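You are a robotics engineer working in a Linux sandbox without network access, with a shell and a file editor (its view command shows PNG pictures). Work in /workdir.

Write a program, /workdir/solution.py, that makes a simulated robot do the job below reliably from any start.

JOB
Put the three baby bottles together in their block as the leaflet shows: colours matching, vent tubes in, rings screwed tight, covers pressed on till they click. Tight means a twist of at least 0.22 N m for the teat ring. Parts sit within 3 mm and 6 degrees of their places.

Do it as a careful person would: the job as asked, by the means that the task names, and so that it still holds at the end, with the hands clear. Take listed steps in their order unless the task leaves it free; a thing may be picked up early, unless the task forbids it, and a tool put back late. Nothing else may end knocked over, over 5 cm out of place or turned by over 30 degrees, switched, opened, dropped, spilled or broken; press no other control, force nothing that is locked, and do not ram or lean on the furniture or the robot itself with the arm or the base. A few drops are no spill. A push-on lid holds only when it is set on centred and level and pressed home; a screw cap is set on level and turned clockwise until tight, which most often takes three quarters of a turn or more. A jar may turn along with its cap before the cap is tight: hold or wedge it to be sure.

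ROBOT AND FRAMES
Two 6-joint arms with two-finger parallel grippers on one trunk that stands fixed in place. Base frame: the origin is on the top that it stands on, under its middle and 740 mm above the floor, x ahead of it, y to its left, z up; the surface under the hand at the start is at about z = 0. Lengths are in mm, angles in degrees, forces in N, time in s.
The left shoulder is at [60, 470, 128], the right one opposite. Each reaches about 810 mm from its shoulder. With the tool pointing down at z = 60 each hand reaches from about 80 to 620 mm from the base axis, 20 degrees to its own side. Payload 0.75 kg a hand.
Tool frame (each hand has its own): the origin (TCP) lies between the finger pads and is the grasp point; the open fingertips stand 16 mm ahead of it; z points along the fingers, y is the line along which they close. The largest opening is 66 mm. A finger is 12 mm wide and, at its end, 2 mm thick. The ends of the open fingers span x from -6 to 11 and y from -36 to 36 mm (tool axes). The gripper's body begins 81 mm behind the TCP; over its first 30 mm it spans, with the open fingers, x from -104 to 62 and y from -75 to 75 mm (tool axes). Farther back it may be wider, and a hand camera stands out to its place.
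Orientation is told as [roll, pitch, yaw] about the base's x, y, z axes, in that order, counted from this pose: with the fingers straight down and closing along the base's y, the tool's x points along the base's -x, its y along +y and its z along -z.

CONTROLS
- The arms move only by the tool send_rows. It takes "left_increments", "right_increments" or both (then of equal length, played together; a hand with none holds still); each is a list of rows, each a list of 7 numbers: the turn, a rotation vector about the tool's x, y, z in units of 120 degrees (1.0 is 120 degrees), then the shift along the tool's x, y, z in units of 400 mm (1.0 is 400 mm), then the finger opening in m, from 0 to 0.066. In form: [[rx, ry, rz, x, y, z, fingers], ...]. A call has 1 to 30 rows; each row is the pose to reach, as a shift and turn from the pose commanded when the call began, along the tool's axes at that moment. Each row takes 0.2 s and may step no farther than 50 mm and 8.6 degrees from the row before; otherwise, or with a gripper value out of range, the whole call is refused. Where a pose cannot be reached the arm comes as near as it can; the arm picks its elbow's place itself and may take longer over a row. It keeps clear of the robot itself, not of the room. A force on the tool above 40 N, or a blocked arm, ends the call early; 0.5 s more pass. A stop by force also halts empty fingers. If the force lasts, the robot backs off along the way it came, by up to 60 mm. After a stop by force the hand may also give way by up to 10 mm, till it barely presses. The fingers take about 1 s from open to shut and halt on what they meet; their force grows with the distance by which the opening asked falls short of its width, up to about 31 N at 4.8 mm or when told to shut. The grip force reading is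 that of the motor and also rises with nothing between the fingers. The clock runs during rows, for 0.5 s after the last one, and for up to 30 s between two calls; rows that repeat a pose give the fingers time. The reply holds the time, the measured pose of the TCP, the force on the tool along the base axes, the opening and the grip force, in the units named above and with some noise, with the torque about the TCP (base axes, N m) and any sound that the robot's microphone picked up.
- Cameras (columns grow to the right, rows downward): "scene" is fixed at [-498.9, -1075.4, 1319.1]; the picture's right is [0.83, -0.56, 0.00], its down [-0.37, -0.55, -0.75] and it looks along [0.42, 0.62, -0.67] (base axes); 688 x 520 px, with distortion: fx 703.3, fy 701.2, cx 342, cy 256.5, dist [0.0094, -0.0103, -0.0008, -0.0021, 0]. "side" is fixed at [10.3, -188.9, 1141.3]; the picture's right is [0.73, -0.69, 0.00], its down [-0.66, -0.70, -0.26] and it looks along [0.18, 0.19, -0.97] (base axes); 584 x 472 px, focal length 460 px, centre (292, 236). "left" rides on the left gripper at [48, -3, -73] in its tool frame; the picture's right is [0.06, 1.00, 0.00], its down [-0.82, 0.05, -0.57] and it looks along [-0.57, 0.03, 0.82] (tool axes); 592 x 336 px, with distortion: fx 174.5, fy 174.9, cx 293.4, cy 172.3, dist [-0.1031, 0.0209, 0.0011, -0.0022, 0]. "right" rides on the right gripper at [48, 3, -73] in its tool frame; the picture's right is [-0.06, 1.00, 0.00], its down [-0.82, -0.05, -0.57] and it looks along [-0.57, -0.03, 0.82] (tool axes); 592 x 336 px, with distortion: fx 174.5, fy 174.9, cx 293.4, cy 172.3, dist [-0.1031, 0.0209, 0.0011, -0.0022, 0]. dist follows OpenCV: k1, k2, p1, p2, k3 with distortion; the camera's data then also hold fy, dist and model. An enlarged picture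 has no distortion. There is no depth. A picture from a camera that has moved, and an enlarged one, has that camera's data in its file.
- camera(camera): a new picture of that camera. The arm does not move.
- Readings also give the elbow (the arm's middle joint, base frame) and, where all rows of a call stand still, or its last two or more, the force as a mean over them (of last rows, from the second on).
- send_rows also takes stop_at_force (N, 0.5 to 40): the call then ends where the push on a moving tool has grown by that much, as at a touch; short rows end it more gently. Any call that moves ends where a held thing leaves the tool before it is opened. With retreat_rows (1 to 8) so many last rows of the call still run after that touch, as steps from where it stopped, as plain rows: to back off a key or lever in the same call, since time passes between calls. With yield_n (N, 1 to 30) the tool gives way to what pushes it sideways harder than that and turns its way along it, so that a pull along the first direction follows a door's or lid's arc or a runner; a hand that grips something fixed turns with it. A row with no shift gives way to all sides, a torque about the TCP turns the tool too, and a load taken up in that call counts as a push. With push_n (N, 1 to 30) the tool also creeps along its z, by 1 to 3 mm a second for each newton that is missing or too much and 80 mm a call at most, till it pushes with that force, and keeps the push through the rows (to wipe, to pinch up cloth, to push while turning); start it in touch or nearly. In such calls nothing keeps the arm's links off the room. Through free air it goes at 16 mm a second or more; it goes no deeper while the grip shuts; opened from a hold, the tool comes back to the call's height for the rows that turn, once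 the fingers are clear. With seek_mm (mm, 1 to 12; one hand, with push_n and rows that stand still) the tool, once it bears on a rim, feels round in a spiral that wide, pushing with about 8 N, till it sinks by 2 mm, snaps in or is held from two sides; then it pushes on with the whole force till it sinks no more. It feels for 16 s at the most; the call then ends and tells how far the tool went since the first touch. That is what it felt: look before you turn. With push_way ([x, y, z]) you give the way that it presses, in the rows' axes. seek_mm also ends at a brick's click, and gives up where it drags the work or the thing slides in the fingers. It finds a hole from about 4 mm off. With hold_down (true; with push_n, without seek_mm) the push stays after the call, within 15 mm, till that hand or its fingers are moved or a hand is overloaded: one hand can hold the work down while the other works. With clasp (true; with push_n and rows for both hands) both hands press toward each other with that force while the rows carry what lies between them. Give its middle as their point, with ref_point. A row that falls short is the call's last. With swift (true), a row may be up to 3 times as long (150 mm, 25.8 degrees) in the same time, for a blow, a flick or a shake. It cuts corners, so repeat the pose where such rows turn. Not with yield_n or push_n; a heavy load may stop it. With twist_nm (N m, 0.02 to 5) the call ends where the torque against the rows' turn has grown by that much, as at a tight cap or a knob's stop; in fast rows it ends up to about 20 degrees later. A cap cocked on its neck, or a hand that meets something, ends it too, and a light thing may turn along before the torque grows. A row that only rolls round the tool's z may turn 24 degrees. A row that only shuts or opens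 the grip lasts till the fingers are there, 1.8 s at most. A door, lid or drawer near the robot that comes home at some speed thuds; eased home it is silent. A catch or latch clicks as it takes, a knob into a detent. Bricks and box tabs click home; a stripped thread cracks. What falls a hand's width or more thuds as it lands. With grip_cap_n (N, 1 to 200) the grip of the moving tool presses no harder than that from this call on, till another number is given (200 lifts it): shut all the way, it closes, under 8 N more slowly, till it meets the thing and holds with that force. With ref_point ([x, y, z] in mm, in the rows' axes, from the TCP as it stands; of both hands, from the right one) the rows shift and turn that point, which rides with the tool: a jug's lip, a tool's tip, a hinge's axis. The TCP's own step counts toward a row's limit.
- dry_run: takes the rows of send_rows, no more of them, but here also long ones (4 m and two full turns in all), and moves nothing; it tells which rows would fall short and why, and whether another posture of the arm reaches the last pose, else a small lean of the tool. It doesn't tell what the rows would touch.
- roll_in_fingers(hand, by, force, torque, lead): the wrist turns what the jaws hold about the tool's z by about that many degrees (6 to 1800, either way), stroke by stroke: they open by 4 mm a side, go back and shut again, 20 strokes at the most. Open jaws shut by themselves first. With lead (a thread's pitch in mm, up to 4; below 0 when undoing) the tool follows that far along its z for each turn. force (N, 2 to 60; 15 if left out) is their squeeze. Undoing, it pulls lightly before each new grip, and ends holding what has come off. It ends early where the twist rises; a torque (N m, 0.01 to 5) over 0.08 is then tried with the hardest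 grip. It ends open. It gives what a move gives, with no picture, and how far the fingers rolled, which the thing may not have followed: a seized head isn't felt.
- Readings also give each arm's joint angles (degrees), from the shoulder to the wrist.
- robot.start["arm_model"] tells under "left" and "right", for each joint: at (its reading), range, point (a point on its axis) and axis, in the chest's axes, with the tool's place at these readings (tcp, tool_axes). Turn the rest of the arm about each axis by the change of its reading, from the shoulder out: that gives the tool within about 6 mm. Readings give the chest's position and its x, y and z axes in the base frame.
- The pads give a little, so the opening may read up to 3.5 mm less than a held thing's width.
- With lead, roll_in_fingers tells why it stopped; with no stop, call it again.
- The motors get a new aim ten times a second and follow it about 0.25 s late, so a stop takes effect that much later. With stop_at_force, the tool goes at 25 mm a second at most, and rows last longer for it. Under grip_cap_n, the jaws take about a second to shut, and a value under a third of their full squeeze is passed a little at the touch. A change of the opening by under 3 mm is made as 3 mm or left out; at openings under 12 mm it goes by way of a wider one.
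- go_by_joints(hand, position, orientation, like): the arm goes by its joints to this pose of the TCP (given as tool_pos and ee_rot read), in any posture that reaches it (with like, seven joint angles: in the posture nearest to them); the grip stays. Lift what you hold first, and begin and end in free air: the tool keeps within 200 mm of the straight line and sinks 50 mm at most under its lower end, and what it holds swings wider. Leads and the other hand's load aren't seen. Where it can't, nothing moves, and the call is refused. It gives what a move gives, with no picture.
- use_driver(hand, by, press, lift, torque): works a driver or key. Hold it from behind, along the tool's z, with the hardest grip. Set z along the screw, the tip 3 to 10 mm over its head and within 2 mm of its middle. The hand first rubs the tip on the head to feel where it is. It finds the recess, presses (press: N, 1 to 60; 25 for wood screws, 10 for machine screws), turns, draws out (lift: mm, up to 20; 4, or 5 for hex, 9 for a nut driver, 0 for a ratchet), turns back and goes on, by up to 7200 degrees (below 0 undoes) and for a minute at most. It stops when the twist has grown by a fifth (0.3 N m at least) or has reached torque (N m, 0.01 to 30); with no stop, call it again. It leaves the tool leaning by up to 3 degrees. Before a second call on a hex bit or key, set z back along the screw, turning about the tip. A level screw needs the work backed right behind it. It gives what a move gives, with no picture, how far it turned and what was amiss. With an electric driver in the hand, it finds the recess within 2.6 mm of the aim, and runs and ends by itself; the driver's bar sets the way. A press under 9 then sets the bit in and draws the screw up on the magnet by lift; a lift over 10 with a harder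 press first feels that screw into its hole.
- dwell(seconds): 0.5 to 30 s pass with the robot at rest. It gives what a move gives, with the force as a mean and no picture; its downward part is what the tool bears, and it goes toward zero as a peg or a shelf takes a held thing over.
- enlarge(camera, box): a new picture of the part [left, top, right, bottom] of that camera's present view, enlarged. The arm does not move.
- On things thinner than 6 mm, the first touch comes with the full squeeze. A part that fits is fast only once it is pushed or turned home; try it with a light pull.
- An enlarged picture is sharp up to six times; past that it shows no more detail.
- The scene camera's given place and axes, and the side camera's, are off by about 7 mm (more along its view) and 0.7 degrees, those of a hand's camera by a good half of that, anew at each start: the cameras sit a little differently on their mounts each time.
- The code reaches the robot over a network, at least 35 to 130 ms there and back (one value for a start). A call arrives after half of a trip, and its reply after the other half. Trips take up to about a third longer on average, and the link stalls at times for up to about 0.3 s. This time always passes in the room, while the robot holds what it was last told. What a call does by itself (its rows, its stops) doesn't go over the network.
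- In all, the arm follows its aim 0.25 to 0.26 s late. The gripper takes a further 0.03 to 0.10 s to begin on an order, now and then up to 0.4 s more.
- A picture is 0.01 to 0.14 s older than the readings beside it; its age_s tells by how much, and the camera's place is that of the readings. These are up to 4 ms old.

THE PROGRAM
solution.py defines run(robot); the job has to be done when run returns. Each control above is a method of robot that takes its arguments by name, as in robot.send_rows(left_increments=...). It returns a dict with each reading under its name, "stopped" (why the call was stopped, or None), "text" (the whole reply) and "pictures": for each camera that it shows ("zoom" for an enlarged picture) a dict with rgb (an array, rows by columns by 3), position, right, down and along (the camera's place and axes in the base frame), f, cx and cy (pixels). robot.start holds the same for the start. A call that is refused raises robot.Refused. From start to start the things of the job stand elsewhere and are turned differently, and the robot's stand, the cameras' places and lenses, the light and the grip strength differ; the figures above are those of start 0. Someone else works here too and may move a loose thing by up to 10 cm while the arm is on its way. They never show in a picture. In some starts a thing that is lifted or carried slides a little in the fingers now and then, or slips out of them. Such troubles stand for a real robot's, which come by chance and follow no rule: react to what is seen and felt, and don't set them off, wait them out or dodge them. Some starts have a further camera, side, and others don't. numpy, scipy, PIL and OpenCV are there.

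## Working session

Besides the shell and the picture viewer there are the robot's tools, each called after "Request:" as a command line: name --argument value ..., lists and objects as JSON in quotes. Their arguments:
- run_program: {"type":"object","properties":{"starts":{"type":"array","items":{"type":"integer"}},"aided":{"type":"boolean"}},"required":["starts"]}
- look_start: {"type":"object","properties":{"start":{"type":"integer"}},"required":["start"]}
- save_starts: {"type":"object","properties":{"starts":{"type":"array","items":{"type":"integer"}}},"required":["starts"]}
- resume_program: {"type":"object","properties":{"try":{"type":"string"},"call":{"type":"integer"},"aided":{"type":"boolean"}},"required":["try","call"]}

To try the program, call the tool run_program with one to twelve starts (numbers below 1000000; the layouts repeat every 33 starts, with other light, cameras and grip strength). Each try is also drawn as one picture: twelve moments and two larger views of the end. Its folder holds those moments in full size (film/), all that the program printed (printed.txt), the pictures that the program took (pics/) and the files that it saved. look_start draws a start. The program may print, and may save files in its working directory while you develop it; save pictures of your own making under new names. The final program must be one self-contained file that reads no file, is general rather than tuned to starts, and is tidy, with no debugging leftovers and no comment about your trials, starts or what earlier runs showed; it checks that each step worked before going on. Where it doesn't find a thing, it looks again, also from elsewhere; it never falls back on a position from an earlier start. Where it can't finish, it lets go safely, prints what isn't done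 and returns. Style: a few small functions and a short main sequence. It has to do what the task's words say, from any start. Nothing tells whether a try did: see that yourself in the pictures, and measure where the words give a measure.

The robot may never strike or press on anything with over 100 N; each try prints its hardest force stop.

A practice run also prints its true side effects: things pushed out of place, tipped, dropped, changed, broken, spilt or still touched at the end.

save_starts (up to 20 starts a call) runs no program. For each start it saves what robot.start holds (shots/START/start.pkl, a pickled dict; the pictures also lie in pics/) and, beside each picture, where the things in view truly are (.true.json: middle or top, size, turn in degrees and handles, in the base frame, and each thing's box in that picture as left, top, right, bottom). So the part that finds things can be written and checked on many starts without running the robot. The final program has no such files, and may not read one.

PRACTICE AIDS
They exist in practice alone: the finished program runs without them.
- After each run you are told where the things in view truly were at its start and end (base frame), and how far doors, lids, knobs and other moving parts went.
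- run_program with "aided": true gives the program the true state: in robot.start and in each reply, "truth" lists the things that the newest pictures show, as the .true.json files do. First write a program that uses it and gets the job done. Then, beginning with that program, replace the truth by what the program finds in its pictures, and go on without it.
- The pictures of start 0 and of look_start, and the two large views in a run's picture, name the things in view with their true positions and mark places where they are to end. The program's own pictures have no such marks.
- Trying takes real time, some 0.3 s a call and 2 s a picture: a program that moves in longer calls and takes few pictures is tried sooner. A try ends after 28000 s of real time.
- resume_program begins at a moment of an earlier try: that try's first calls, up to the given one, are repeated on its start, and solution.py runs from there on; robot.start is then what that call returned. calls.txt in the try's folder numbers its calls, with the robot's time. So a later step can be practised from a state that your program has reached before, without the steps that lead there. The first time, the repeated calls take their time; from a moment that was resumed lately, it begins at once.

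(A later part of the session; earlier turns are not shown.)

```bash
cat /tmp/bash_jobs.1000/3d973d429df8/rc 2>/dev/null; cat /tmp/bash_jobs.1000/3d973d429df8/stdout | tail -50; ps aux | grep t17 | head; cd /workdir; wc -l src/*.py; cat build.sh
```

```text
agent     4416  0.0  0.0   4320  2704 ?        S    23:54   0:00 grep t17
  268 src/10_geom.py
  322 src/20_vision.py
  145 src/30_arm.py
  163 src/40_plan.py
   85 src/45_search.py
  182 src/50_scene.py
  290 src/60_skills.py
   88 src/70_main.py
 1543 total
#!/bin/bash
cd /workdir; cat src/[0-9]*.py > dev/core.py
```

```bash
cd /workdir; cat src/10_geom.py src/20_vision.py
```

```text
"""Put three vented baby bottles together in their block.

Lengths are in mm and angles in degrees. A pose is a 4 x 4 matrix. The hand cameras feed one Kalman
filter that holds the poses of all parts together with the errors of both arms.
"""
import itertools

import cv2
import numpy as np

DEG = np.pi / 180


# ---------------------------------------------------------------- geometry

def pose(shift=(0, 0, 0), turn=(0, 0, 0)):
    """The pose with this origin and this rotation vector."""
    T = np.eye(4)
    T[:3, :3], T[:3, 3] = cv2.Rodrigues(np.multiply(turn, DEG))[0], shift
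    return T


def spin(axis, angle):
    """Turns about the x, y or z axis (0, 1, 2), for one angle or an array of them."""
    angle = np.multiply(angle, DEG)
    T = np.zeros(angle.shape + (4, 4))
    i, j = (axis + 1) % 3, (axis + 2) % 3
    T[..., axis, axis] = T[..., 3, 3] = 1
    T[..., i, i] = T[..., j, j] = np.cos(angle)
    T[..., j, i], T[..., i, j] = np.sin(angle), -np.sin(angle)
    return T


def inv(T):
    return np.linalg.inv(T)


def norm(v):
    return np.sqrt(np.einsum('...i,...i', v, v))


def unit(v):
    return v / np.maximum(norm(v), 1e-9)[..., None]


def carry(T, points):
    """These points, given in the frame T (or in each of an array of frames), in the outer frame."""
    shift = T[:3, 3] if T.ndim == 2 else T[..., None, :3, 3]
    return np.asarray(points, float) @ np.swapaxes(T[..., :3, :3], -1, -2) + shift


def shifted(T, shift):
    """T, or an array of poses, moved by this shift or array of shifts."""
    moves = np.zeros(np.shape(shift)[:-1] + (4, 4))
    moves[..., :3, 3] = shift
    return T + moves


def rotvec(T):
    return cv2.Rodrigues(np.ascontiguousarray(T[:3, :3]))[0].ravel() / DEG


def nudged(T, step):
    """T shifted by step[:3] and turned about its own origin by step[3:], along the outer axes."""
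    moved = pose(turn=step[3:]) @ T
    moved[:3, 3] = T[:3, 3] + step[:3]
    return moved


def step_between(A, B):
    return np.r_[B[:3, 3] - A[:3, 3], rotvec(B[:3, :3] @ A[:3, :3].T)]


def lever(point):
    """Takes a small motion about the base origin to the same motion about this point."""
    x, y, z = np.multiply(point, DEG)
    M = np.eye(6)
    M[:3, 3:] = [[0, z, -y], [-z, 0, x], [y, -x, 0]]
    return M


def aligned(T, axis):
    """T turned about its origin, the shortest way, till its z lies along the axis."""
    across = np.cross(T[:3, 2], axis)
    angle = np.arctan2(norm(across), T[:3, 2] @ axis) / DEG
    return nudged(T, np.r_[0, 0, 0, unit(across) * angle])


def like(T, goal):
    """T moved to the goal's origin and turned, the shortest way, onto the goal's z axis."""
    return shifted(aligned(T, goal[:3, 2]), goal[:3, 3] - T[:3, 3])


def tilt(T):
    return np.arccos(np.clip(T[2, 2], -1, 1)) / DEG


def circle(radius, z, count=48, x=0):
    a = np.linspace(0, 2 * np.pi, count, endpoint=False)
    return np.c_[x + radius * np.cos(a), radius * np.sin(a), np.full(count, z)]


# ---------------------------------------------------------------- kinematics

UP = np.array([0., 0, 1])
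DOWN = np.diag([-1., 1, -1, 1])
UPPER_ARM, FOREARM, HAND = (59.55, 0, 300), 300, 199.7
LINKS = [(np.eye(4), 2), (np.eye(4), 1), (pose(UPPER_ARM, (0, -90, 0)), 1),
         (pose((FOREARM, 0, 0)), 0), (np.eye(4), 1), (np.eye(4), 0)]
TOOL = spin(1, -90) @ DOWN @ pose((0, 0, HAND))


def frames(q):
    """The frames of the six joints and of the tool, seen from the shoulder."""
    T, chain = np.eye(4), []
    for i, (link, axis) in enumerate(LINKS):
        T = T @ link @ spin(axis, q[..., i])
        chain.append(T)
    return chain + [T @ TOOL]


def joints_for(T):
    """The joint angles for tool poses seen from the shoulder; NaN where they are out of reach."""
    x, y, z = np.moveaxis(T[..., :3, 3] - HAND * T[..., :3, 2], -1, 0)
    upper, crook = norm(UPPER_ARM), np.arctan2(UPPER_ARM[0], UPPER_ARM[2])
    cos = (x * x + y * y + z * z - upper ** 2 - FOREARM ** 2) / (2 * upper * FOREARM)
    bend = np.arccos(np.where(np.abs(cos) < 1, cos, np.nan))
    lean = np.arctan2(np.hypot(x, y), z) - np.arctan2(FOREARM * np.sin(bend), upper + FOREARM * cos)
    q = np.array([np.arctan2(y, x), lean - crook, bend + crook]) / DEG
    M = spin(1, 90 - q[1] - q[2]) @ spin(2, -q[0]) @ T @ inv(TOOL)
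    wrist = np.array([np.arctan2(M[..., 1, 0], -M[..., 2, 0]), np.arccos(np.clip(M[..., 0, 0], -1, 1)),
                      np.arctan2(M[..., 0, 1], M[..., 0, 2])]) / DEG
    return np.moveaxis(np.concatenate([q, wrist]), 0, -1)


def joint_axes(q):
    """A point on each joint's axis and its direction, seen from the shoulder."""
    chain = frames(q)
    return (np.array([T[:3, 3] for T in chain[:6]]),
            np.array([T[:3, axis] for T, (_, axis) in zip(chain, LINKS)]))


def gravity_load(q):
    """How strongly the hand's weight turns each joint."""
    points, axes = joint_axes(q)
    return (np.cross(carry(frames(q)[6], (0, 0, -130)) - points, -UP) * axes).sum(1) / 300


# ---------------------------------------------------------------- Kalman filter

class Belief:
    """The joint uncertainty of all estimated poses."""
    SIZE = 162

    def __init__(self):
        self.cov, self.nodes, self.used = np.zeros((self.SIZE, self.SIZE)), [], 0

    def enter(self, node, count):
        self.nodes.append(node)
        self.used += count
        return np.arange(self.used - count, self.used)

    def forget(self, slot, sigma, keep=0.0):
        """Lets these unknowns drift toward the given spread; with keep=0 they start afresh."""
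        self.cov[slot] *= keep
        self.cov[:, slot] *= keep
        self.cov[slot, slot] += np.square(sigma) * (1 - keep ** 2)

    def loosen(self, slot, sigma):
        self.cov[slot, slot] += np.square(sigma)

    def spread(self, node, viewer=None):
        """The covariance of a node's pose, as seen from the viewer or else from the base."""
        rows = node.rows(viewer)
        return rows @ self.cov @ rows.T

    def surprise(self, node, viewer, seen, root):
        """By how many standard deviations a sighting differs from what is believed."""
        rows, miss = root @ node.rows(viewer), root @ step_between(node.pose(), viewer.pose() @ seen)
        return np.sqrt(miss @ inv(rows @ self.cov @ rows.T + np.eye(6)) @ miss)

    def observe(self, node, viewer, seen, root):
        """Takes in that the viewer saw the node at the pose `seen`; root' root is the information."""
        total = np.zeros(self.SIZE)
        for _ in range(3):
            rows = root @ node.rows(viewer)
            miss = root @ step_between(node.pose(), viewer.pose() @ seen) + rows @ total
            shared = self.cov @ rows.T
            gain = shared @ inv(rows @ shared + np.eye(6))
            step = gain @ miss - total
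            total += step
            for each in self.nodes:
                each.nudge(step[each.slot])
        self.cov -= gain @ shared.T
        self.cov = (self.cov + self.cov.T) / 2


class Node:
    """An estimated pose that rides on a parent node, or on the base if it has none."""

    def __init__(self, belief, parent, local, sigma):
        self.belief, self.slot = belief, belief.enter(self, len(sigma))
        self.attach(parent, local, sigma)

    def attach(self, parent, local, sigma):
        self.parent, self.local = parent, local
        self.belief.forget(self.slot, sigma)

    def outer(self):
        return self.parent.pose() if self.parent else np.eye(4)

    def pose(self):
        return self.outer() @ self.local

    def place(self):
        return self.pose()[:3, 3]

    def nudge(self, step):
        self.local = nudged(self.local, step)

    def own_motions(self):
        return lever(-self.place()) @ np.kron(np.eye(2), self.outer()[:3, :3])

    def motions(self):
        """How each unknown moves this node, about the base origin."""
        J = self.parent.motions() if self.parent else np.zeros((6, Belief.SIZE))
        J[:, self.slot] = self.own_motions()
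        return J

    def rows(self, viewer):
        return lever(self.place()) @ (self.motions() - (viewer.motions() if viewer else 0))


class Thing(Node):
    """Something that the cameras look for. Its credit grows with each sighting; at 0 its place is unknown."""

    def __init__(self, belief, kind, colour, parent=None, sigma=np.zeros(6)):
        super().__init__(belief, parent, np.eye(4), sigma)
        self.kind, self.colour = kind, colour
        self.credit, self.seen_from = 0, np.zeros(3)
        self.seen = self.handled = self.fitted = False


class Linkage(Node):
    """An arm's joints, each with an unknown offset and an unknown sag under its load."""

    def __init__(self, belief, shoulder):
        super().__init__(belief, shoulder, np.eye(4), [.8, .8, .8, 1.8, 1.8, 2, 0, .4, .6, .5, .5, 0])
        self.errors = np.zeros(12)

    def read(self, q, tool):
        self.q, self.load = q, gravity_load(q)
        self.rest = inv(frames(q)[6]) @ tool
        self.nudge(0)

    def error(self, load):
        return self.errors[:6] + self.errors[6:] * load

    def nudge(self, step):
        self.errors += step
        self.true_q = self.q + self.error(self.load)
        self.local = frames(self.true_q)[6] @ self.rest

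    def own_motions(self):
        points, axes = joint_axes(self.true_q)
        points, axes = carry(self.outer(), points), axes @ self.outer()[:3, :3].T
        J = np.c_[np.cross(points, axes) * DEG, axes].T
        return np.c_[J, J * self.load]


# ---------------------------------------------------------------- what the parts look like

POCKETS = (-95, 0, 95)

# Colour classes: hue, its tolerance, least saturation.
HUES = dict(green=(112, 35, .25), purple=(275, 35, .22), orange=(22, 16, .45), wood=(27, 16, .42),
            blue=(205, 25, .18), cream=(40, 22, .12))
COLOURS = ('green', 'orange', 'purple')

# Things made of boxes: the pose of each box's underside, its half length, half width and height.
BOXES = dict(block=[(pose(), 145, 45, 30)], leaflet=[(pose(turn=(-27, 0, 0)), 210, 2, 297)],
             stand=[(pose(), 100, 35, 5), (pose((0, 0, 79)), 100, 20, 5),
                    (pose((98, 0, 0)), 2, 20, 80), (pose((-98, 0, 0)), 2, 20, 80)])
# Round parts, as (radius, height) profiles: pieces whose silhouettes show, each with the colour inside.
SILHOUETTES = dict(
    bottle=[('own', [(27.2, 30), (27.2, 78)])],
    tube=[('own', [(3.8, 1), (3.8, 70)]), ('own', [(18, 70.5), (18, 73.2)]), ('own', [(7, 73), (7, 84), (6, 85)])],
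    ring=[('own', [(24.8, 0), (24.8, 12)]), ('own', [(22, 12), (22, 18)]),
          ('cream', [(5, 47), (6, 49.3), (3, 53)])],
    cover=[('own', [(24.6, 0), (24.8, 28), (21.6, 40.3), (12.1, 48.6), (2, 49)])])
# Circles that show as edges: colour outside, radius, height.
RIMS = dict(bottle=[('own', 27.2, 78), ('any', 18.5, 112), ('any', 15.7, 112)], ring=[('own', 17, 18)])
# Opaque cylinders: radius, bottom, top.
OPAQUE = dict(bottle=[(27, 30, 78)], tube=[(4, 0, 70), (18, 70.5, 73), (7, 73, 85)],
              ring=[(24.5, 0, 12), (21.7, 12, 18), (16.5, 18, 26), (13, 26, 33), (8, 33, 39), (5, 39, 52)],
              cover=[(24.5, 0, 33), (20, 33, 43), (10, 43, 48)])
# One finger in the tool frame, y counted from its pad: edges with their outward side, and its shadow.
FINGER_EDGES = [((8.1, 1.9, 15.9), (14.2, 14.7, -14), (1, .3, .3), 14),
                ((8.1, -.1, 15.9), (-1.7, -.1, 15.9), (0, -1, .3), 4),
                ((-1.7, -.1, 15.9), (-23.45, 5.9, -45), (-.3, -1, 0), 16)]
FINGER_SHADOW = [(9, 1.5, 17), (15.5, 14, -14), (17.5, 15, -18), (17.5, 90, -18), (-20, 90, -60),
                 (-38, 8, -70), (-23.45, 5, -45), (-1.7, -.7, 17), (9, -.7, 17)]


def corners(half_x, half_y, height):
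    return np.array([(x, y, z) for x in (-half_x, half_x) for y in (-half_y, half_y) for z in (0, height)], float)


def silhouette(points, eye):
    along = unit(points.mean(0) - eye)
    right = unit(np.cross(along, (.1, .9, .3)))
    flat = (points - eye) @ np.array([right, np.cross(along, right)]).T / ((points - eye) @ along)[:, None]
    return points[cv2.convexHull(np.float32(flat * 1000), returnPoints=False)[:, 0]]


def along_loop(loop, eye, count):
    """Evenly spaced points on a closed line, and the directions that lead out of it as the eye sees it."""
    closed = np.vstack([loop, loop[:1]])
    way = np.r_[0, np.cumsum(norm(np.diff(closed, axis=0)))]
    at = (np.arange(count) + .5) / count * way[-1] + np.array([[0], [.3], [-.3]])
    points, ahead, behind = np.stack([np.interp(at, way, c, period=way[-1]) for c in closed.T], -1)
    out = unit(np.cross(ahead - behind, points - eye))
    return points, out * np.sign(((points - loop.mean(0)) * out).sum(1))[:, None]


def finger_outline(gap, eye):
    pieces = []
    for mirror in np.array([(1, 1, 1), (1, -1, 1)]):
        for start, end, side, count in FINGER_EDGES:
            points = (np.linspace(start, end, count + 2)[1:-1] + (0, gap / 2, 0)) * mirror
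            out = unit(np.cross(points[1] - points[0], points - eye))
            pieces.append(('finger', points, out * np.sign(out @ (side * mirror))[:, None]))
    return pieces


def outline(thing, eye):
    """The edges that a thing shows to an eye, in its own frame: (colour class, points, outward directions)."""
    if thing.kind == 'fingers':
        return finger_outline(thing.gap, eye)
    hulls = [('own', carry(T, corners(*size))) for T, *size in BOXES.get(thing.kind, [])[:2]]
    hulls += [(colour, np.vstack([circle(r, z) for r, z in profile]))
              for colour, profile in SILHOUETTES.get(thing.kind, [])]
    pieces = []
    for colour, hull in hulls:
        loop = silhouette(hull, eye)
        size = np.ptp(loop, axis=0).max()
        points, out = along_loop(loop, eye, 14 if size < 25 else 40 if size < 250 else 90)
        inside = blocks_view(thing.kind, np.eye(4), 2 * (points + 1.5 * out) - eye, eye)
        pieces += [(colour, points[~inside], out[~inside]), ('faint', points[inside], out[inside])]
    for colour, radius, z in RIMS.get(thing.kind, []):
        points, out = along_loop(circle(radius, z), eye, 24)
        pieces.append((colour, points, -out))
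    if thing.kind == 'block':
        pieces += [('hole', *along_loop(circle(29, 30, x=x), eye, 24)) for x in POCKETS]
    if thing.kind == 'bottle':
        for i, (colour, points, out) in enumerate(pieces[:3]):
            side = (np.abs(points[:, 2] - 54) < 23) & (unit(eye - points)[:, 2] < .9)
            near = side | (points[:, :2] @ eye[:2] > 660 + 2 * norm(eye))
            pieces[i] = colour, points[near], out[near]
    return [(thing.colour if colour == 'own' else colour, points, out) for colour, points, out in pieces]


def blocks_view(kind, T, points, eye):
    """Which of these points a thing of this kind at this pose hides from the eye."""
    start, way = carry(inv(T), points), (eye - points) @ T[:3, :3] + 1e-9
    hidden = np.zeros(len(points), bool)
    for box, *size in BOXES.get(kind, []):
        low, high = corners(*size)[[0, -1]] + [[1], [-1]]
        a, b = ((end - carry(inv(box), start)) / (way @ box[:3, :3]) for end in (low, high))
        hidden |= np.maximum(np.minimum(a, b).max(1), 0) < np.minimum(np.maximum(a, b).min(1), 1)
    closest = -(start[:, :2] * way[:, :2]).sum(1) / (way[:, :2] ** 2).sum(1)
    for radius, bottom, top in OPAQUE.get(kind, []):
        a, b = (bottom + .5 - start[:, 2]) / way[:, 2], (top - .5 - start[:, 2]) / way[:, 2]
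        a, b = np.maximum(np.minimum(a, b), 0), np.minimum(np.maximum(a, b), 1)
        hidden |= (a < b) & (norm(start[:, :2] + np.clip(closest, a, b)[:, None] * way[:, :2]) < radius - 1)
    return hidden


# ---------------------------------------------------------------- pictures

def camera_pose(picture):
    u, _, v = np.linalg.svd(np.transpose([picture['right'], picture['down'], picture['along']]))
    T = pose(picture['position'])
    T[:3, :3] = u @ v
    return T


def white_balance(rgb):
    """The gains that make the commonest near-neutral colour grey."""
    pixels = rgb[::4, ::4].reshape(-1, 3) + 1.
    pixels = pixels[(pixels.mean(1) > 60) & (pixels.max(1) < 245)]
    cast, tint = np.zeros(2), np.log(pixels[:, [0, 2]] / pixels[:, [1]])
    for width in (.25, .15, .1, .06, .06):
        weight = np.exp(-(norm(tint - cast) / width) ** 2 / 2)
        cast = weight @ tint / max(weight.sum(), 1e-9)
    return np.float32(np.exp([-cast[0], 0, -cast[1]]))


def ramp(value, low, high):
    return np.clip((value - low) / (high - low), 0, 1)


class View:
    """A picture, with the lens and the estimated pose of its camera."""

    def __init__(self, picture, camera, gains):
        self.camera, self.maps = camera, {}
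        self.focal = np.array([picture['f'], picture.get('fy', picture['f'])])
        self.centre = np.array([picture['cx'], picture['cy']]) - .5
        self.dist = picture.get('dist', np.zeros(5))
        self.image = cv2.GaussianBlur(picture['rgb'] * gains, (0, 0), .7)
        self.hsv = cv2.split(cv2.cvtColor(self.image, cv2.COLOR_RGB2HSV))
        self.open = np.pad(np.ones(np.subtract(self.image.shape[:2], 8), np.float32), 4)
        self.update()

    def update(self):
        self.T = self.camera.pose()
        self.eye = self.T[:3, 3]

    def lens(self, flat):
        (x, y), (k1, k2, p1, p2, k3) = np.moveaxis(flat, -1, 0), self.dist
        r = x * x + y * y
        scale = 1 + r * (k1 + r * (k2 + r * k3))
        bent = x * scale + 2 * p1 * x * y + p2 * (r + 2 * x * x), y * scale + p1 * (r + 2 * y * y) + 2 * p2 * x * y
        return np.stack(bent, -1) * self.focal + self.centre

    def project(self, points):
        seen = (points - self.eye) @ self.T[:3, :3]
        return self.lens(seen[..., :2] / np.maximum(seen[..., 2:], norm(seen[..., :2])[..., None] / 3 + 1e-6))

    def on_level(self, pixels, z):
        """The points at height z that these pixels show."""
        flat = np.zeros(np.shape(pixels))
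        for _ in range(15):
            flat += (pixels - self.lens(flat)) / self.focal
        rays = np.c_[flat, np.ones(len(flat))] @ self.T[:3, :3].T
        return self.eye + rays * (z - self.eye[2]) / np.minimum(rays[:, 2:], -1e-3)

    def cover_fingers(self, tool, gap):
        shadow = np.add(FINGER_SHADOW, (0, gap / 2, 0))
        shadow = np.linspace(shadow, np.roll(shadow, -1, 0), 8, axis=1).reshape(-1, 3)
        for mirror in (1, -1):
            cv2.fillPoly(self.open, [np.int32(self.project(carry(tool, shadow * (1, mirror, 1))))], 0)
        self.open = cv2.erode(self.open, np.ones((5, 5)))

    def share(self, colour):
        """How far each pixel belongs to a colour class, from 0 to 1."""
        if colour not in self.maps:
            hue, saturation, value = self.hsv
            if colour == 'white':
                self.maps[colour] = ramp(saturation, .27, .19) * ramp(value, 30, 50)
            else:
                middle, width, least = HUES[colour]
                self.maps[colour] = (ramp(np.abs(hue - middle), 1.25 * width, .75 * width)
                                     * ramp(saturation, .4 * least, 1.4 * least) * ramp(saturation * value, 6, 14))
        return self.maps[colour]

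    def pale(self):
        """Which pixels are brighter than the table round them."""
        value = self.hsv[2]
        weight = self.open * self.share('white') + 1e-3
        blur = lambda a: cv2.blur(a, (int(self.focal[0] / 2),) * 2)
        return value > 1.06 * blur(value * weight) / blur(weight)


def sample(image, pixels):
    """The image's values at an array of pixels; 0 outside it."""
    flat = np.float32(pixels).reshape(-1, 2)
    grid = np.pad(flat, ((0, 512 - len(flat) % 512), (0, 0))).reshape(-1, 512, 2)
    values = cv2.remap(image, grid, None, cv2.INTER_LINEAR).reshape((-1,) + image.shape[2:])
    return values[:len(flat)].reshape(pixels.shape[:-1] + image.shape[2:])


# ---------------------------------------------------------------- fitting outlines to edges

SCATTER = np.random.default_rng(0).normal(size=(700, 6))


class Edges:
    """The visible outline of a thing at a trial pose, and the picture's edges across it."""

    def __init__(self, view, thing, T, others, reach):
        pieces = outline(thing, carry(inv(T), view.eye))
        points, out = carry(T, np.vstack([p[1] for p in pieces])), np.vstack([p[2] for p in pieces]) @ T[:3, :3].T
        piece = np.repeat(np.arange(len(pieces)), [len(p[1]) for p in pieces])
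        shown = ~blocks_view(thing.kind, T, points, view.eye)
        whole = shown.sum()
        for kind, other in others:
            shown &= ~blocks_view(kind, other, points, view.eye)
        shown &= sample(view.open, view.project(points)) > .9
        points, out, self.piece = points[shown], out[shown], piece[shown]
        self.count, self.shown = len(points), len(points) / whole
        if self.count < 8:
            return
        self.pixels = view.project(points)
        slope = (view.project(points[:, None] + .1 * np.eye(3)) - self.pixels[:, None]) / .1
        tangent = unit(np.einsum('ni,nij->nj', np.cross(out, points - view.eye), slope))
        self.normal = tangent[:, ::-1] * (1, -1)
        self.normal *= np.sign(np.einsum('ni,nij,nj->n', out, slope, self.normal))[:, None]
        pull = np.einsum('nij,nj->ni', slope, self.normal)
        self.rows = np.c_[pull, np.cross(points - T[:3, 3], pull) * DEG]
        self.scale = np.median(norm(pull))
        self.reach = int(reach(self.rows))
        self.scan(view, tangent, np.array([p[0] for p in pieces])[self.piece])

    def scan(self, view, tangent, colours):
        """Scores every pixel on each normal as the edge that is looked for."""
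        line = self.pixels[:, None] + np.arange(-self.reach - 3, self.reach + 4)[:, None] * self.normal[:, None]
        rgb = sum(sample(view.image, line + k * tangent[:, None]) for k in (-1, 0, 1)) / 3
        change = (rgb[:, 3:-1] - rgb[:, 1:-3]) / 2
        strength, brighter = norm(change) / 3 ** .5, change.mean(2)[:, 1:-1] > 0
        before, here, after = strength[:, :-2], strength[:, 1:-1], strength[:, 2:]
        inner, outer = (lambda a: (a[:, :-6] + a[:, 1:-5]) / 2), (lambda a: (a[:, 6:] + a[:, 5:-1]) / 2)
        self.counted = colours != 'faint'
        fits = np.ones(here.shape) * np.where(self.counted, 1, .5)[:, None]
        for colour in set(colours) - {'any', 'faint'}:
            k = colours == colour
            if colour == 'finger':
                dark, light = inner(rgb[k].max(2)), outer(rgb[k].max(2))
                fits[k] = brighter[k] * ramp(dark, 100, 80) * ramp((light + 5) / (dark + 5), 1.3, 2.3)
                continue
            share = sample(view.share('wood' if colour == 'hole' else colour), line[k])
            drop = ramp(inner(share) - outer(share), .05, .3)
            beyond = {'hole': brighter[k] * outer(share), 'white': np.maximum(1 - .6 * brighter[k], drop)}
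            fits[k] = ramp(inner(share), .1, .4) * beyond.get(colour, np.maximum(drop, .3))
        self.offsets = np.arange(-self.reach, self.reach + 1) + (before - after) / np.minimum(
            2 * (before - 2 * here + after), -1e-6)
        self.score = fits * ((here >= after) & (here > before)) * ramp(np.sqrt(here), 1, 3.5) * (
            outer(rgb.max(2)) > 30)

    def search(self, spread):
        """The step, among many drawn from this spread, that brings the outline onto the most edges."""
        root, best = np.linalg.cholesky(spread), np.zeros(6)
        for width, blur in ((1.4, 3), (.5, 1.8), (.2, 1.1)):
            gaps = np.arange(self.score.shape[1])[:, None] - np.arange(self.score.shape[1])
            field = np.pad((self.score[:, None] * np.exp(-(gaps / blur) ** 2 / 2)).max(2), ((0, 0), (1, 1)))
            trials = best + width * SCATTER
            at = np.clip(np.rint(trials @ (self.rows @ root).T).astype(int) + self.reach + 1, 0, field.shape[1] - 1)
            best = trials[np.argmax(field[np.arange(self.count), at].sum(1) - .3 * (trials ** 2).sum(1))]
        return root @ best

    def refine(self, step, prior, so_far):
        """Robust least squares from this step on; leaves the information and the share of edges met."""
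        slack = .45 + .12 * self.scale
        bias = np.c_[np.eye(self.piece.max() + 1)[self.piece] * (.25 + .2 * self.scale),
                     self.normal * (.12 + .1 * self.scale)]
        rows, fitted = np.c_[self.rows, bias], np.r_[step, np.zeros(bias.shape[1])]
        stiff, start = np.eye(len(fitted)), np.r_[so_far, np.zeros(bias.shape[1])]
        stiff[:6, :6] = prior
        for width in slack * np.array([3, 2.2, 1.6, 1.6]):
            miss = self.offsets - (rows @ fitted)[:, None]
            vote = self.score * np.exp(-(miss / width) ** 2 / 2)
            pick = np.arange(self.count), vote.argmax(1)
            weight = np.sqrt(self.score[pick]) * np.exp(-(miss[pick] / width) ** 2 / 2)
            info = rows.T @ (rows * weight[:, None]) / slack ** 2
            pull = rows.T @ (weight * np.where(weight > 0, self.offsets[pick], 0)) / slack ** 2
            fitted = np.linalg.solve(info + stiff, pull - stiff @ start)
        self.weight, self.left = weight, self.offsets[pick] - self.rows @ fitted[:6]
        shed = np.c_[np.eye(6), -info[:6, 6:] @ inv(info[6:, 6:] + stiff[6:, 6:])]
        self.info, self.pull = shed @ info[:, :6], shed @ pull
        return fitted[:6]


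class Fit:
    """A thing's pose as one picture shows it, looked for within a spread round a guess."""

    def __init__(self, view, thing, guess, spread, others):
        spread = spread + np.diag([.2, .2, .2, .1, .1, .1]) ** 2
        wide = lambda rows: np.clip(3.5 * np.sqrt(((rows @ spread) * rows).sum(1).max()) + 3, 4, 30)
        self.guess, self.T, self.met, self.share = guess, guess, 0, 0
        for reach in (wide, lambda rows: 5, lambda rows: 4):
            self.edges = edges = Edges(view, thing, self.T, others, reach)
            self.shown = edges.shown
            if edges.count < 8:
                return
            step = edges.search(spread) if reach is wide else np.zeros(6)
            step = edges.refine(step, inv(spread), step_between(guess, self.T))
            before, self.T = self.T, nudged(self.T, step)
        self.met = edges.weight[edges.counted].sum()
        self.share = self.met / max(edges.counted.sum(), 1)
        off = step_between(guess, self.T)
        self.stretch = np.sqrt(off @ inv(spread) @ off)
        values, vectors = np.linalg.eigh(edges.info)
        self.root = .6 * (vectors * np.sqrt(np.maximum(values, 0))).T
        weak = inv(spread) * .01
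        self.seen = inv(view.T) @ nudged(before, np.linalg.solve(edges.info + weak, edges.pull + weak @ step))

    def worth(self, thing):
        """How much this fit can be trusted to tell where the camera is."""
        return (self.share - CONVINCING[thing.kind] + .15) * self.met * self.edges.scale if self.met else -99
```

```bash
cd /workdir; cat src/30_arm.py src/40_plan.py
```

```text
# ---------------------------------------------------------------- arms

OPEN = 66
JOINT_SIGNS = dict(left=np.array([-1, 1, 1, -1, 1, -1]), right=np.ones(6))
SAG = np.array([0, -.6, -.65, 0, -1.3, 0])
FRICTION = np.array([.23, .5, .5, .15, .15, .3])
GIVE = np.array([1.33, .216, .23, .73, 1.54, 5.5])
WOBBLE = np.array([.5, .5, .5, .12, .12, .12])


class Trouble(Exception):
    """A step did not work."""


def euler_pose(position, angles):
    roll, pitch, yaw = angles
    return pose(position) @ spin(2, yaw) @ spin(1, pitch) @ spin(0, roll) @ DOWN


class Arm:
    """One arm: its readings, the estimate of where its tool and camera truly are, and its motions."""

    def __init__(self, robot, belief, side):
        self.robot, self.belief, self.side = robot, belief, side
        self.origin = pose(np.add(robot.start['arm_model'][side]['point'][1], robot.start['chest position']))
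        self.shoulder = Node(belief, None, self.origin, [4, 3, 3, .3, .3, 0])
        self.linkage = Linkage(belief, self.shoulder)
        self.tool = Node(belief, self.linkage, np.eye(4), WOBBLE)
        self.q = None
        self.take(robot.start)
        self.mount = inv(self.read) @ camera_pose(robot.start['pictures'][side])
        self.camera = Node(belief, self.tool, self.mount, [3, 3, 4.5, .35, .35, .45])
        self.fingers = Thing(belief, 'fingers', None, self.tool, [.15, .15, .15, .05, .05, .05])
        self.gains = white_balance(robot.start['pictures'][side]['rgb'])
        self.opening, self.held, self.width, self.parked, self.heard = OPEN, None, 0, False, ''
        self.rest()

    def take(self, reply):
        """Takes in the readings of a reply."""
        side = self.side
        self.gap = reply[side + '_finger_gap']
        q = np.delete(reply[side + '_joint angles'], 2) * JOINT_SIGNS[side]
        if self.q is not None:
            keep = np.exp(-norm(q - self.q) / 40)
            self.belief.forget(self.tool.slot, WOBBLE, keep)
            self.tool.local = nudged(np.eye(4), keep * step_between(np.eye(4), self.tool.local))
        read = euler_pose(reply[side + '_tool_pos'], reply[side + '_ee_rot'])
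        finer = joints_for(inv(self.origin) @ read)
        self.q = finer if np.abs(finer - q).max() < .5 else q
        self.stand_at(read)

    def stand_at(self, read):
        self.read = read
        self.linkage.read(self.q, inv(self.origin) @ read)

    def joints(self, T):
        """The joint readings at which the tool truly has these poses."""
        q = joints_for(inv(self.shoulder.local) @ T @ inv(self.tool.local))
        return q - self.linkage.error(self.linkage.load)

    def send(self, aims, **options):
        """Runs through these commanded joint angles, one row each. Tells why the arm stopped early, if it did."""
        for first in range(0, len(aims), 30):
            part = np.array(aims[first:first + 30])
            steps = inv(frames(self.aim)[6]) @ frames(part)[6]
            rows = [[*rotvec(T) / 120, *T[:3, 3] / 400, self.opening / 1000] for T in steps]
            reply = self.robot.send_rows(**{self.side + '_increments': np.array(rows).tolist()}, **options)
            self.aim = part[-1]
            self.take(reply)
            self.heard += ' '.join(line for line in reply['text'].split('\n') if line.startswith('heard'))
            if reply['stopped']:
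                self.rest()
                return reply['stopped']

    def rest(self):
        """Takes the commanded pose to be the one that holds the arm where it is."""
        self.aim = self.q + SAG * gravity_load(self.q)

    def follow(self, path, stride=40):
        """Moves through these joint readings, aiming past each by the joints' sag and friction."""
        if not np.isfinite(path).all():
            raise Trouble('a pose is out of reach')
        aims, last = [self.aim], self.q
        lag = self.aim - self.q - SAG * gravity_load(self.q)
        for q in path:
            way = np.sign(q - last)
            lag += ramp(np.abs(q - last), .02, .3) * (way * np.clip(way * lag, .7 * FRICTION, 2 * FRICTION + .3) - lag)
            goal, last = q + SAG * gravity_load(q) + lag, q
            swing = frames(np.linspace(aims[-1], goal, 9))[6]
            pace = max(norm(step_between(a, b).reshape(2, 3) / [[stride], [7.5]]).max()
                       for a, b in zip(swing, swing[1:]))
            aims += list(np.linspace(aims[-1], goal, int(8 * pace) + 2)[1:])
        stopped = self.send(aims[1:])
        if stopped:
            raise Trouble('the %s arm stopped: %s' % (self.side, stopped))

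    def straight(self, T, stride=20):
        """Moves the tool along a straight line to this true pose."""
        now = self.tool.pose()
        step = step_between(now, T)
        count = int(max(norm(step[:3]) / (.8 * stride), norm(step[3:]) / 5)) + 1
        line = np.array([nudged(now, step * (i + 1) / count) for i in range(count)])
        self.follow(self.joints(line), stride)

    def miss(self, point, goal):
        """The way from a point of the tool frame to its goal."""
        return goal - carry(self.tool.pose(), point)

    def trim(self, point, goal, way):
        """Brings a point of the tool onto the line through the goal, by the two wrist joints that stick least."""
        across = np.eye(3) - np.outer(way, way)
        for _ in range(3):
            if norm(across @ self.miss(point, goal)) < .6:
                break
            points, axes = joint_axes(self.q)
            sweep = across @ np.cross(axes, carry(frames(self.q)[6], point) - points)[3:5].T * DEG
            turn = np.linalg.solve(sweep.T @ sweep + .2 * np.eye(2), sweep.T @ self.miss(point, goal))
            self.follow([self.q + np.r_[0, 0, 0, np.clip(turn, -3, 3), 0]])

    def bring(self, point, goal):
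        """Shifts the tool, without a turn, till a point of it is at the goal."""
        self.straight(shifted(self.tool.pose(), self.miss(point, goal)), 12)

    def press(self, force, path=None, **options):
        """Presses down with this force, where the arm stands or all along a path of joint angles."""
        def aim(q):
            points, axes = joint_axes(q)
            torques = (np.cross(frames(q)[6][:3, 3] - points, -force / 1000 * UP) * axes).sum(1)
            return q + SAG * gravity_load(q) + GIVE * torques

        aims = np.linspace(self.aim, aim(self.q), 4)[1:] if path is None else [aim(q) for q in path]
        return self.send(aims, **options)

    def open_to(self, opening):
        self.opening = opening
        for _ in range(4):
            self.send([self.aim])
            if abs(self.gap - opening) < 3:
                break

    def shut(self, squeeze):
        self.opening = 0
        self.send([self.aim], grip_cap_n=squeeze)


# ---------------------------------------------------------------- keeping clear

# Round bodies, as cylinders: radius, bottom, top.
BODIES = dict(bottle=[(27, 0, 95), (19, 95, 112)], tube=[(4, 0, 70), (18, 70.5, 73), (7, 73, 85)],
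              ring=[(25, 0, 12), (22, 12, 18), (15, 18, 33), (6, 33, 50)], cover=[(25, 0, 49)],
              mast=[(48, 0, 45), (34, 45, 800)], shoulder=[(100, -128, -119), (60, -119, 40)])
# Balls that fill the hand: x, y, z in the tool frame and the radius. A finger's y counts from its pad.
FINGER_BALLS = np.array([(.5, 1.5, 13, 3), (6, 1.5, 13, 3), (-1.5, 3.5, 3, 5), (6.5, 3.5, 3, 5), (-4, 6, -10, 8),
                         (6, 6, -10, 8), (-10, 11, -30, 14), (9, 11, -30, 14), (-14, 8, -58, 18), (9, 8, -58, 18)])
HAND_BALLS = np.array([(0, 0, -190, 42), (0, 0, -140, 40), (0, 0, -96, 32), (-50, 0, -105, 24), (50, 0, -82, 18),
                       (0, 52, -96, 28), (0, -52, -96, 28), (-92, 0, -110, 35)])
LOWEST, HIGHEST = np.array([(-150, -95, 18, -125, 14, -170), (150, 67, 160, 125, 121, 170)])
CLUTTER_X, CLUTTER_Z = 635, 165


def distance(kind, T, points):
    """How far these points lie outside a thing of this kind at this pose."""
    local = carry(inv(T), points)
    beyond = [np.abs(carry(inv(box), local) - (0, 0, z / 2)) - (x, y, z / 2) for box, x, y, z in BOXES.get(kind, [])]
    if kind in BODIES:
        flat = np.stack([norm(local[..., :2]), local[..., 2]], -1)
        beyond = [np.abs(flat - (0, (low + top) / 2)) - (radius, (top - low) / 2) for radius, low, top in BODIES[kind]]
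    return np.min([norm(np.maximum(d, 0)) + np.minimum(d.max(-1), 0) for d in beyond], 0)


def surface(kind):
    """Points spread over a round part."""
    return np.vstack([circle(radius, z, 8 if radius > 10 else 2) for radius, low, top in BODIES[kind]
                      for z in np.linspace(low, top, int(top - low) // 24 + 2)])


def room_for(points, obstacles):
    """How far each point is from the nearest obstacle. What may stand at the far edge only counts a little."""
    far = np.maximum(CLUTTER_X - points[..., 0], points[..., 2] - CLUTTER_Z)
    room = np.maximum(far, 6 + far / 25)
    for kind, T in obstacles:
        room = np.minimum(room, distance(kind, T, points))
    return room


def clearance(arm, q, obstacles, opening, load=None):
    """For an array of joint angles: the arm's least distance to anything, and its least height."""
    chain = [arm.shoulder.local @ T for T in frames(q + arm.linkage.error(arm.linkage.load))]
    finger = FINGER_BALLS + (0, opening / 2, 0, 0)
    balls = np.vstack([HAND_BALLS, finger, finger * (1, -1, 1, 1)])
    if load:
        balls = np.vstack([balls, np.pad(carry(load.local, surface(load.kind)), ((0, 0), (0, 1)))])
    hand = carry(chain[6], balls[:, :3])
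    links = np.concatenate([carry(chain[1], [(0, 0, z) for z in (120, 180, 240, 300)]),
                            carry(chain[2], [(x, 0, 0) for x in (0, 50, 100, 150, 200)])], -2)
    points, radii = np.concatenate([hand, links], -2), np.r_[balls[:, 3], np.full(9, 36)]
    own = norm(hand[..., 4:8, None, :] - links[..., None, :, :]) - balls[4:8, 3:] - 20
    return (np.minimum((room_for(points, obstacles) - radii).min(-1), own.min((-1, -2))),
            (points[..., 2] - radii).min(-1))


def strain(q):
    """How awkward these joint angles are; infinite beyond the joints' ranges."""
    cost = ((q[..., 3] / 70) ** 2 + (q[..., 5] / 200) ** 2 + (np.maximum(42 - q[..., 2], 0) / 14) ** 2
            + (np.maximum(40 - q[..., 4], 0) / 16) ** 2)
    return np.where(((q > LOWEST) & (q < HIGHEST)).all(-1), cost, np.inf)


def crowding(room, wanted=14):
    """What it costs to have only this much room; infinite at a touch."""
    return np.where(room > 1, 8 * (np.maximum(wanted - room, 0) / wanted) ** 2, np.inf)


def sweep_cost(arm, tools, obstacles, opening):
    """The cost of each sequence (first axis) of tool poses."""
    q = arm.joints(tools)
    cost = strain(q).max(0) + np.where(np.abs(np.diff(q, axis=0)).sum(0).max(-1) < 90, 0, np.inf)
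    fine = np.isfinite(cost)
    if fine.any():
        room, height = clearance(arm, q[:, fine], obstacles, opening)
        cost[fine] += crowding(room.min(0)) + crowding(height.min(0) + .5, 3)
    return cost


def route(arm, goal, obstacles, ceiling):
    """Joint angles on the way to a tool pose: up, across above the ceiling, and down."""
    def stops(T):
        inward = unit((arm.origin - T)[:3, 3] * (1, 1, 0))
        moves = [dz * UP + dr * inward for dz in (0, 45, 90, 140, 200, 270) for dr in (0, 50, 130, -60) if dz or not dr]
        q = arm.joints(shifted(T, moves))
        return q[np.isfinite(strain(q))]

    def leg(start, end, over):
        q = np.linspace(*np.broadcast_arrays(start, end), 14 if over else 7)
        room, height = clearance(arm, q, obstacles, arm.gap, arm.held)
        travel = np.diff(frames(q)[6][..., :3, 3], axis=0)
        low = np.maximum(ceiling - height, 0).mean(0) * np.maximum(norm(travel[..., :2]).sum(0) - 25, 0)
        tight = (np.maximum(25 - room, 0) ** 2).mean(0) + 300 * np.maximum(2 - room, 0).max(0)
        return norm(travel).sum(0) + 3 * tight + low / 4 + 300 * np.maximum(-height, 0).max(0), room.min(0)

    end = arm.joints(goal)
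    if not np.isfinite(end).all():
        raise Trouble('a pose is out of reach')
    ups, downs = np.vstack([arm.q, stops(arm.tool.pose())]), np.vstack([end, stops(goal)])
    costs = leg(arm.q, ups, False)[0][:, None] + leg(downs, end, False)[0]
    across, room = leg(ups[:, None], downs, True)
    i, j = np.unravel_index(np.argmin(costs + across), costs.shape)
    if room[i, j] < min(0, leg(arm.q, arm.q, False)[1] - 2):
        raise Trouble('there is no free way')
    return [ups[i], downs[j], end]


# ---------------------------------------------------------------- choosing grasps and vantage points

TURNS = spin(2, np.arange(0, 360, 10))
PINCH, FINGERTIP, HOVER = np.array([2.5, 0, 10]), 15.9, 60


def vantage(arm, point, heading, height, obstacles):
    """The cost and pose of a tool that points at a spot from this height, best from near this heading."""
    lean = np.array([0, 12, 24, 36, 48])
    back = shifted(np.eye(4), -np.outer(height / np.cos(lean * DEG), UP))
    tools = pose(point) @ spin(2, heading) @ TURNS @ (spin(1, -lean) @ DOWN @ back)[:, None]
    off = np.abs((np.arange(0, 360, 10) + 180) % 360 - 180)
    cost = sweep_cost(arm, np.array([tools, shifted(tools, -15 * UP)]), obstacles, OPEN)
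    cost += (off / 25) ** 2 + ((lean[:, None] - 18) / 18) ** 2
    best = np.unravel_index(np.argmin(cost), cost.shape)
    return cost[best], tools[best]


def grip(tips, lean, pinch=PINCH):
    """The tool's pose in a part's frame, leaning by this much, with its fingertips at this height of the part."""
    height = tips + (FINGERTIP - pinch[2]) * np.cos(lean * DEG) + 5 * abs(np.sin(lean * DEG)) * (abs(lean) < 70)
    return pose(height * UP) @ spin(1, lean) @ DOWN @ pose(np.negative(pinch))


def visits(arm, T, grips, lift, opening, obstacles):
    """Costs and tool poses for every grip and every turn about a part at T.

    The empty hand comes and goes along its fingers, the full hand by the shift `lift`.
    """
    upward = T[2, :2]
    tools = T @ spin(2, np.arctan2(upward[1], upward[0]) / DEG) @ TURNS @ grips[:, None]
    sweep = [shifted(tools, -back * tools[..., :3, 2]) for back in (HOVER, HOVER / 2, 12)]
    sweep += [shifted(tools, part * lift) for part in (0, .5, 1)]
    askew = 12 * tools[..., 2, 1] ** 2 + (np.arccos(np.clip(-tools[..., 2, 2], -1, 1)) / DEG / 35) ** 2
    return sweep_cost(arm, np.array(sweep), obstacles, opening) + askew, tools


def way_out(kind, T, obstacles):
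    """The steepest direction in which a loose part can be taken away."""
    ways = unit(np.vstack([UP, circle(1, 1, 12), circle(1, .25, 12)]))
    swept = carry(T, surface(kind)) + ways[:, None, None] * np.arange(10, 80, 7)[:, None, None]
    return ways[np.argmax(np.minimum(room_for(swept, obstacles).min((1, 2)), 4) + 2 * ways[:, 2])]


def free_spots(obstacles, count):
    """Roomy places on the table before the robot, well apart."""
    spots = np.mgrid[110:460:20, -360:361:20, 25:26].reshape(3, -1).T.astype(float)
    room = np.minimum(room_for(spots, obstacles), 90)
    merit = np.where(room > 50, room - np.abs(spots[:, 1]) / 6, -np.inf)
    for _ in range(count):
        if np.isfinite(merit.max()):
            spot = spots[np.argmax(merit)]
            merit[norm(spots - spot) < 70] = -np.inf
            yield spot * (1, 1, 0)
```

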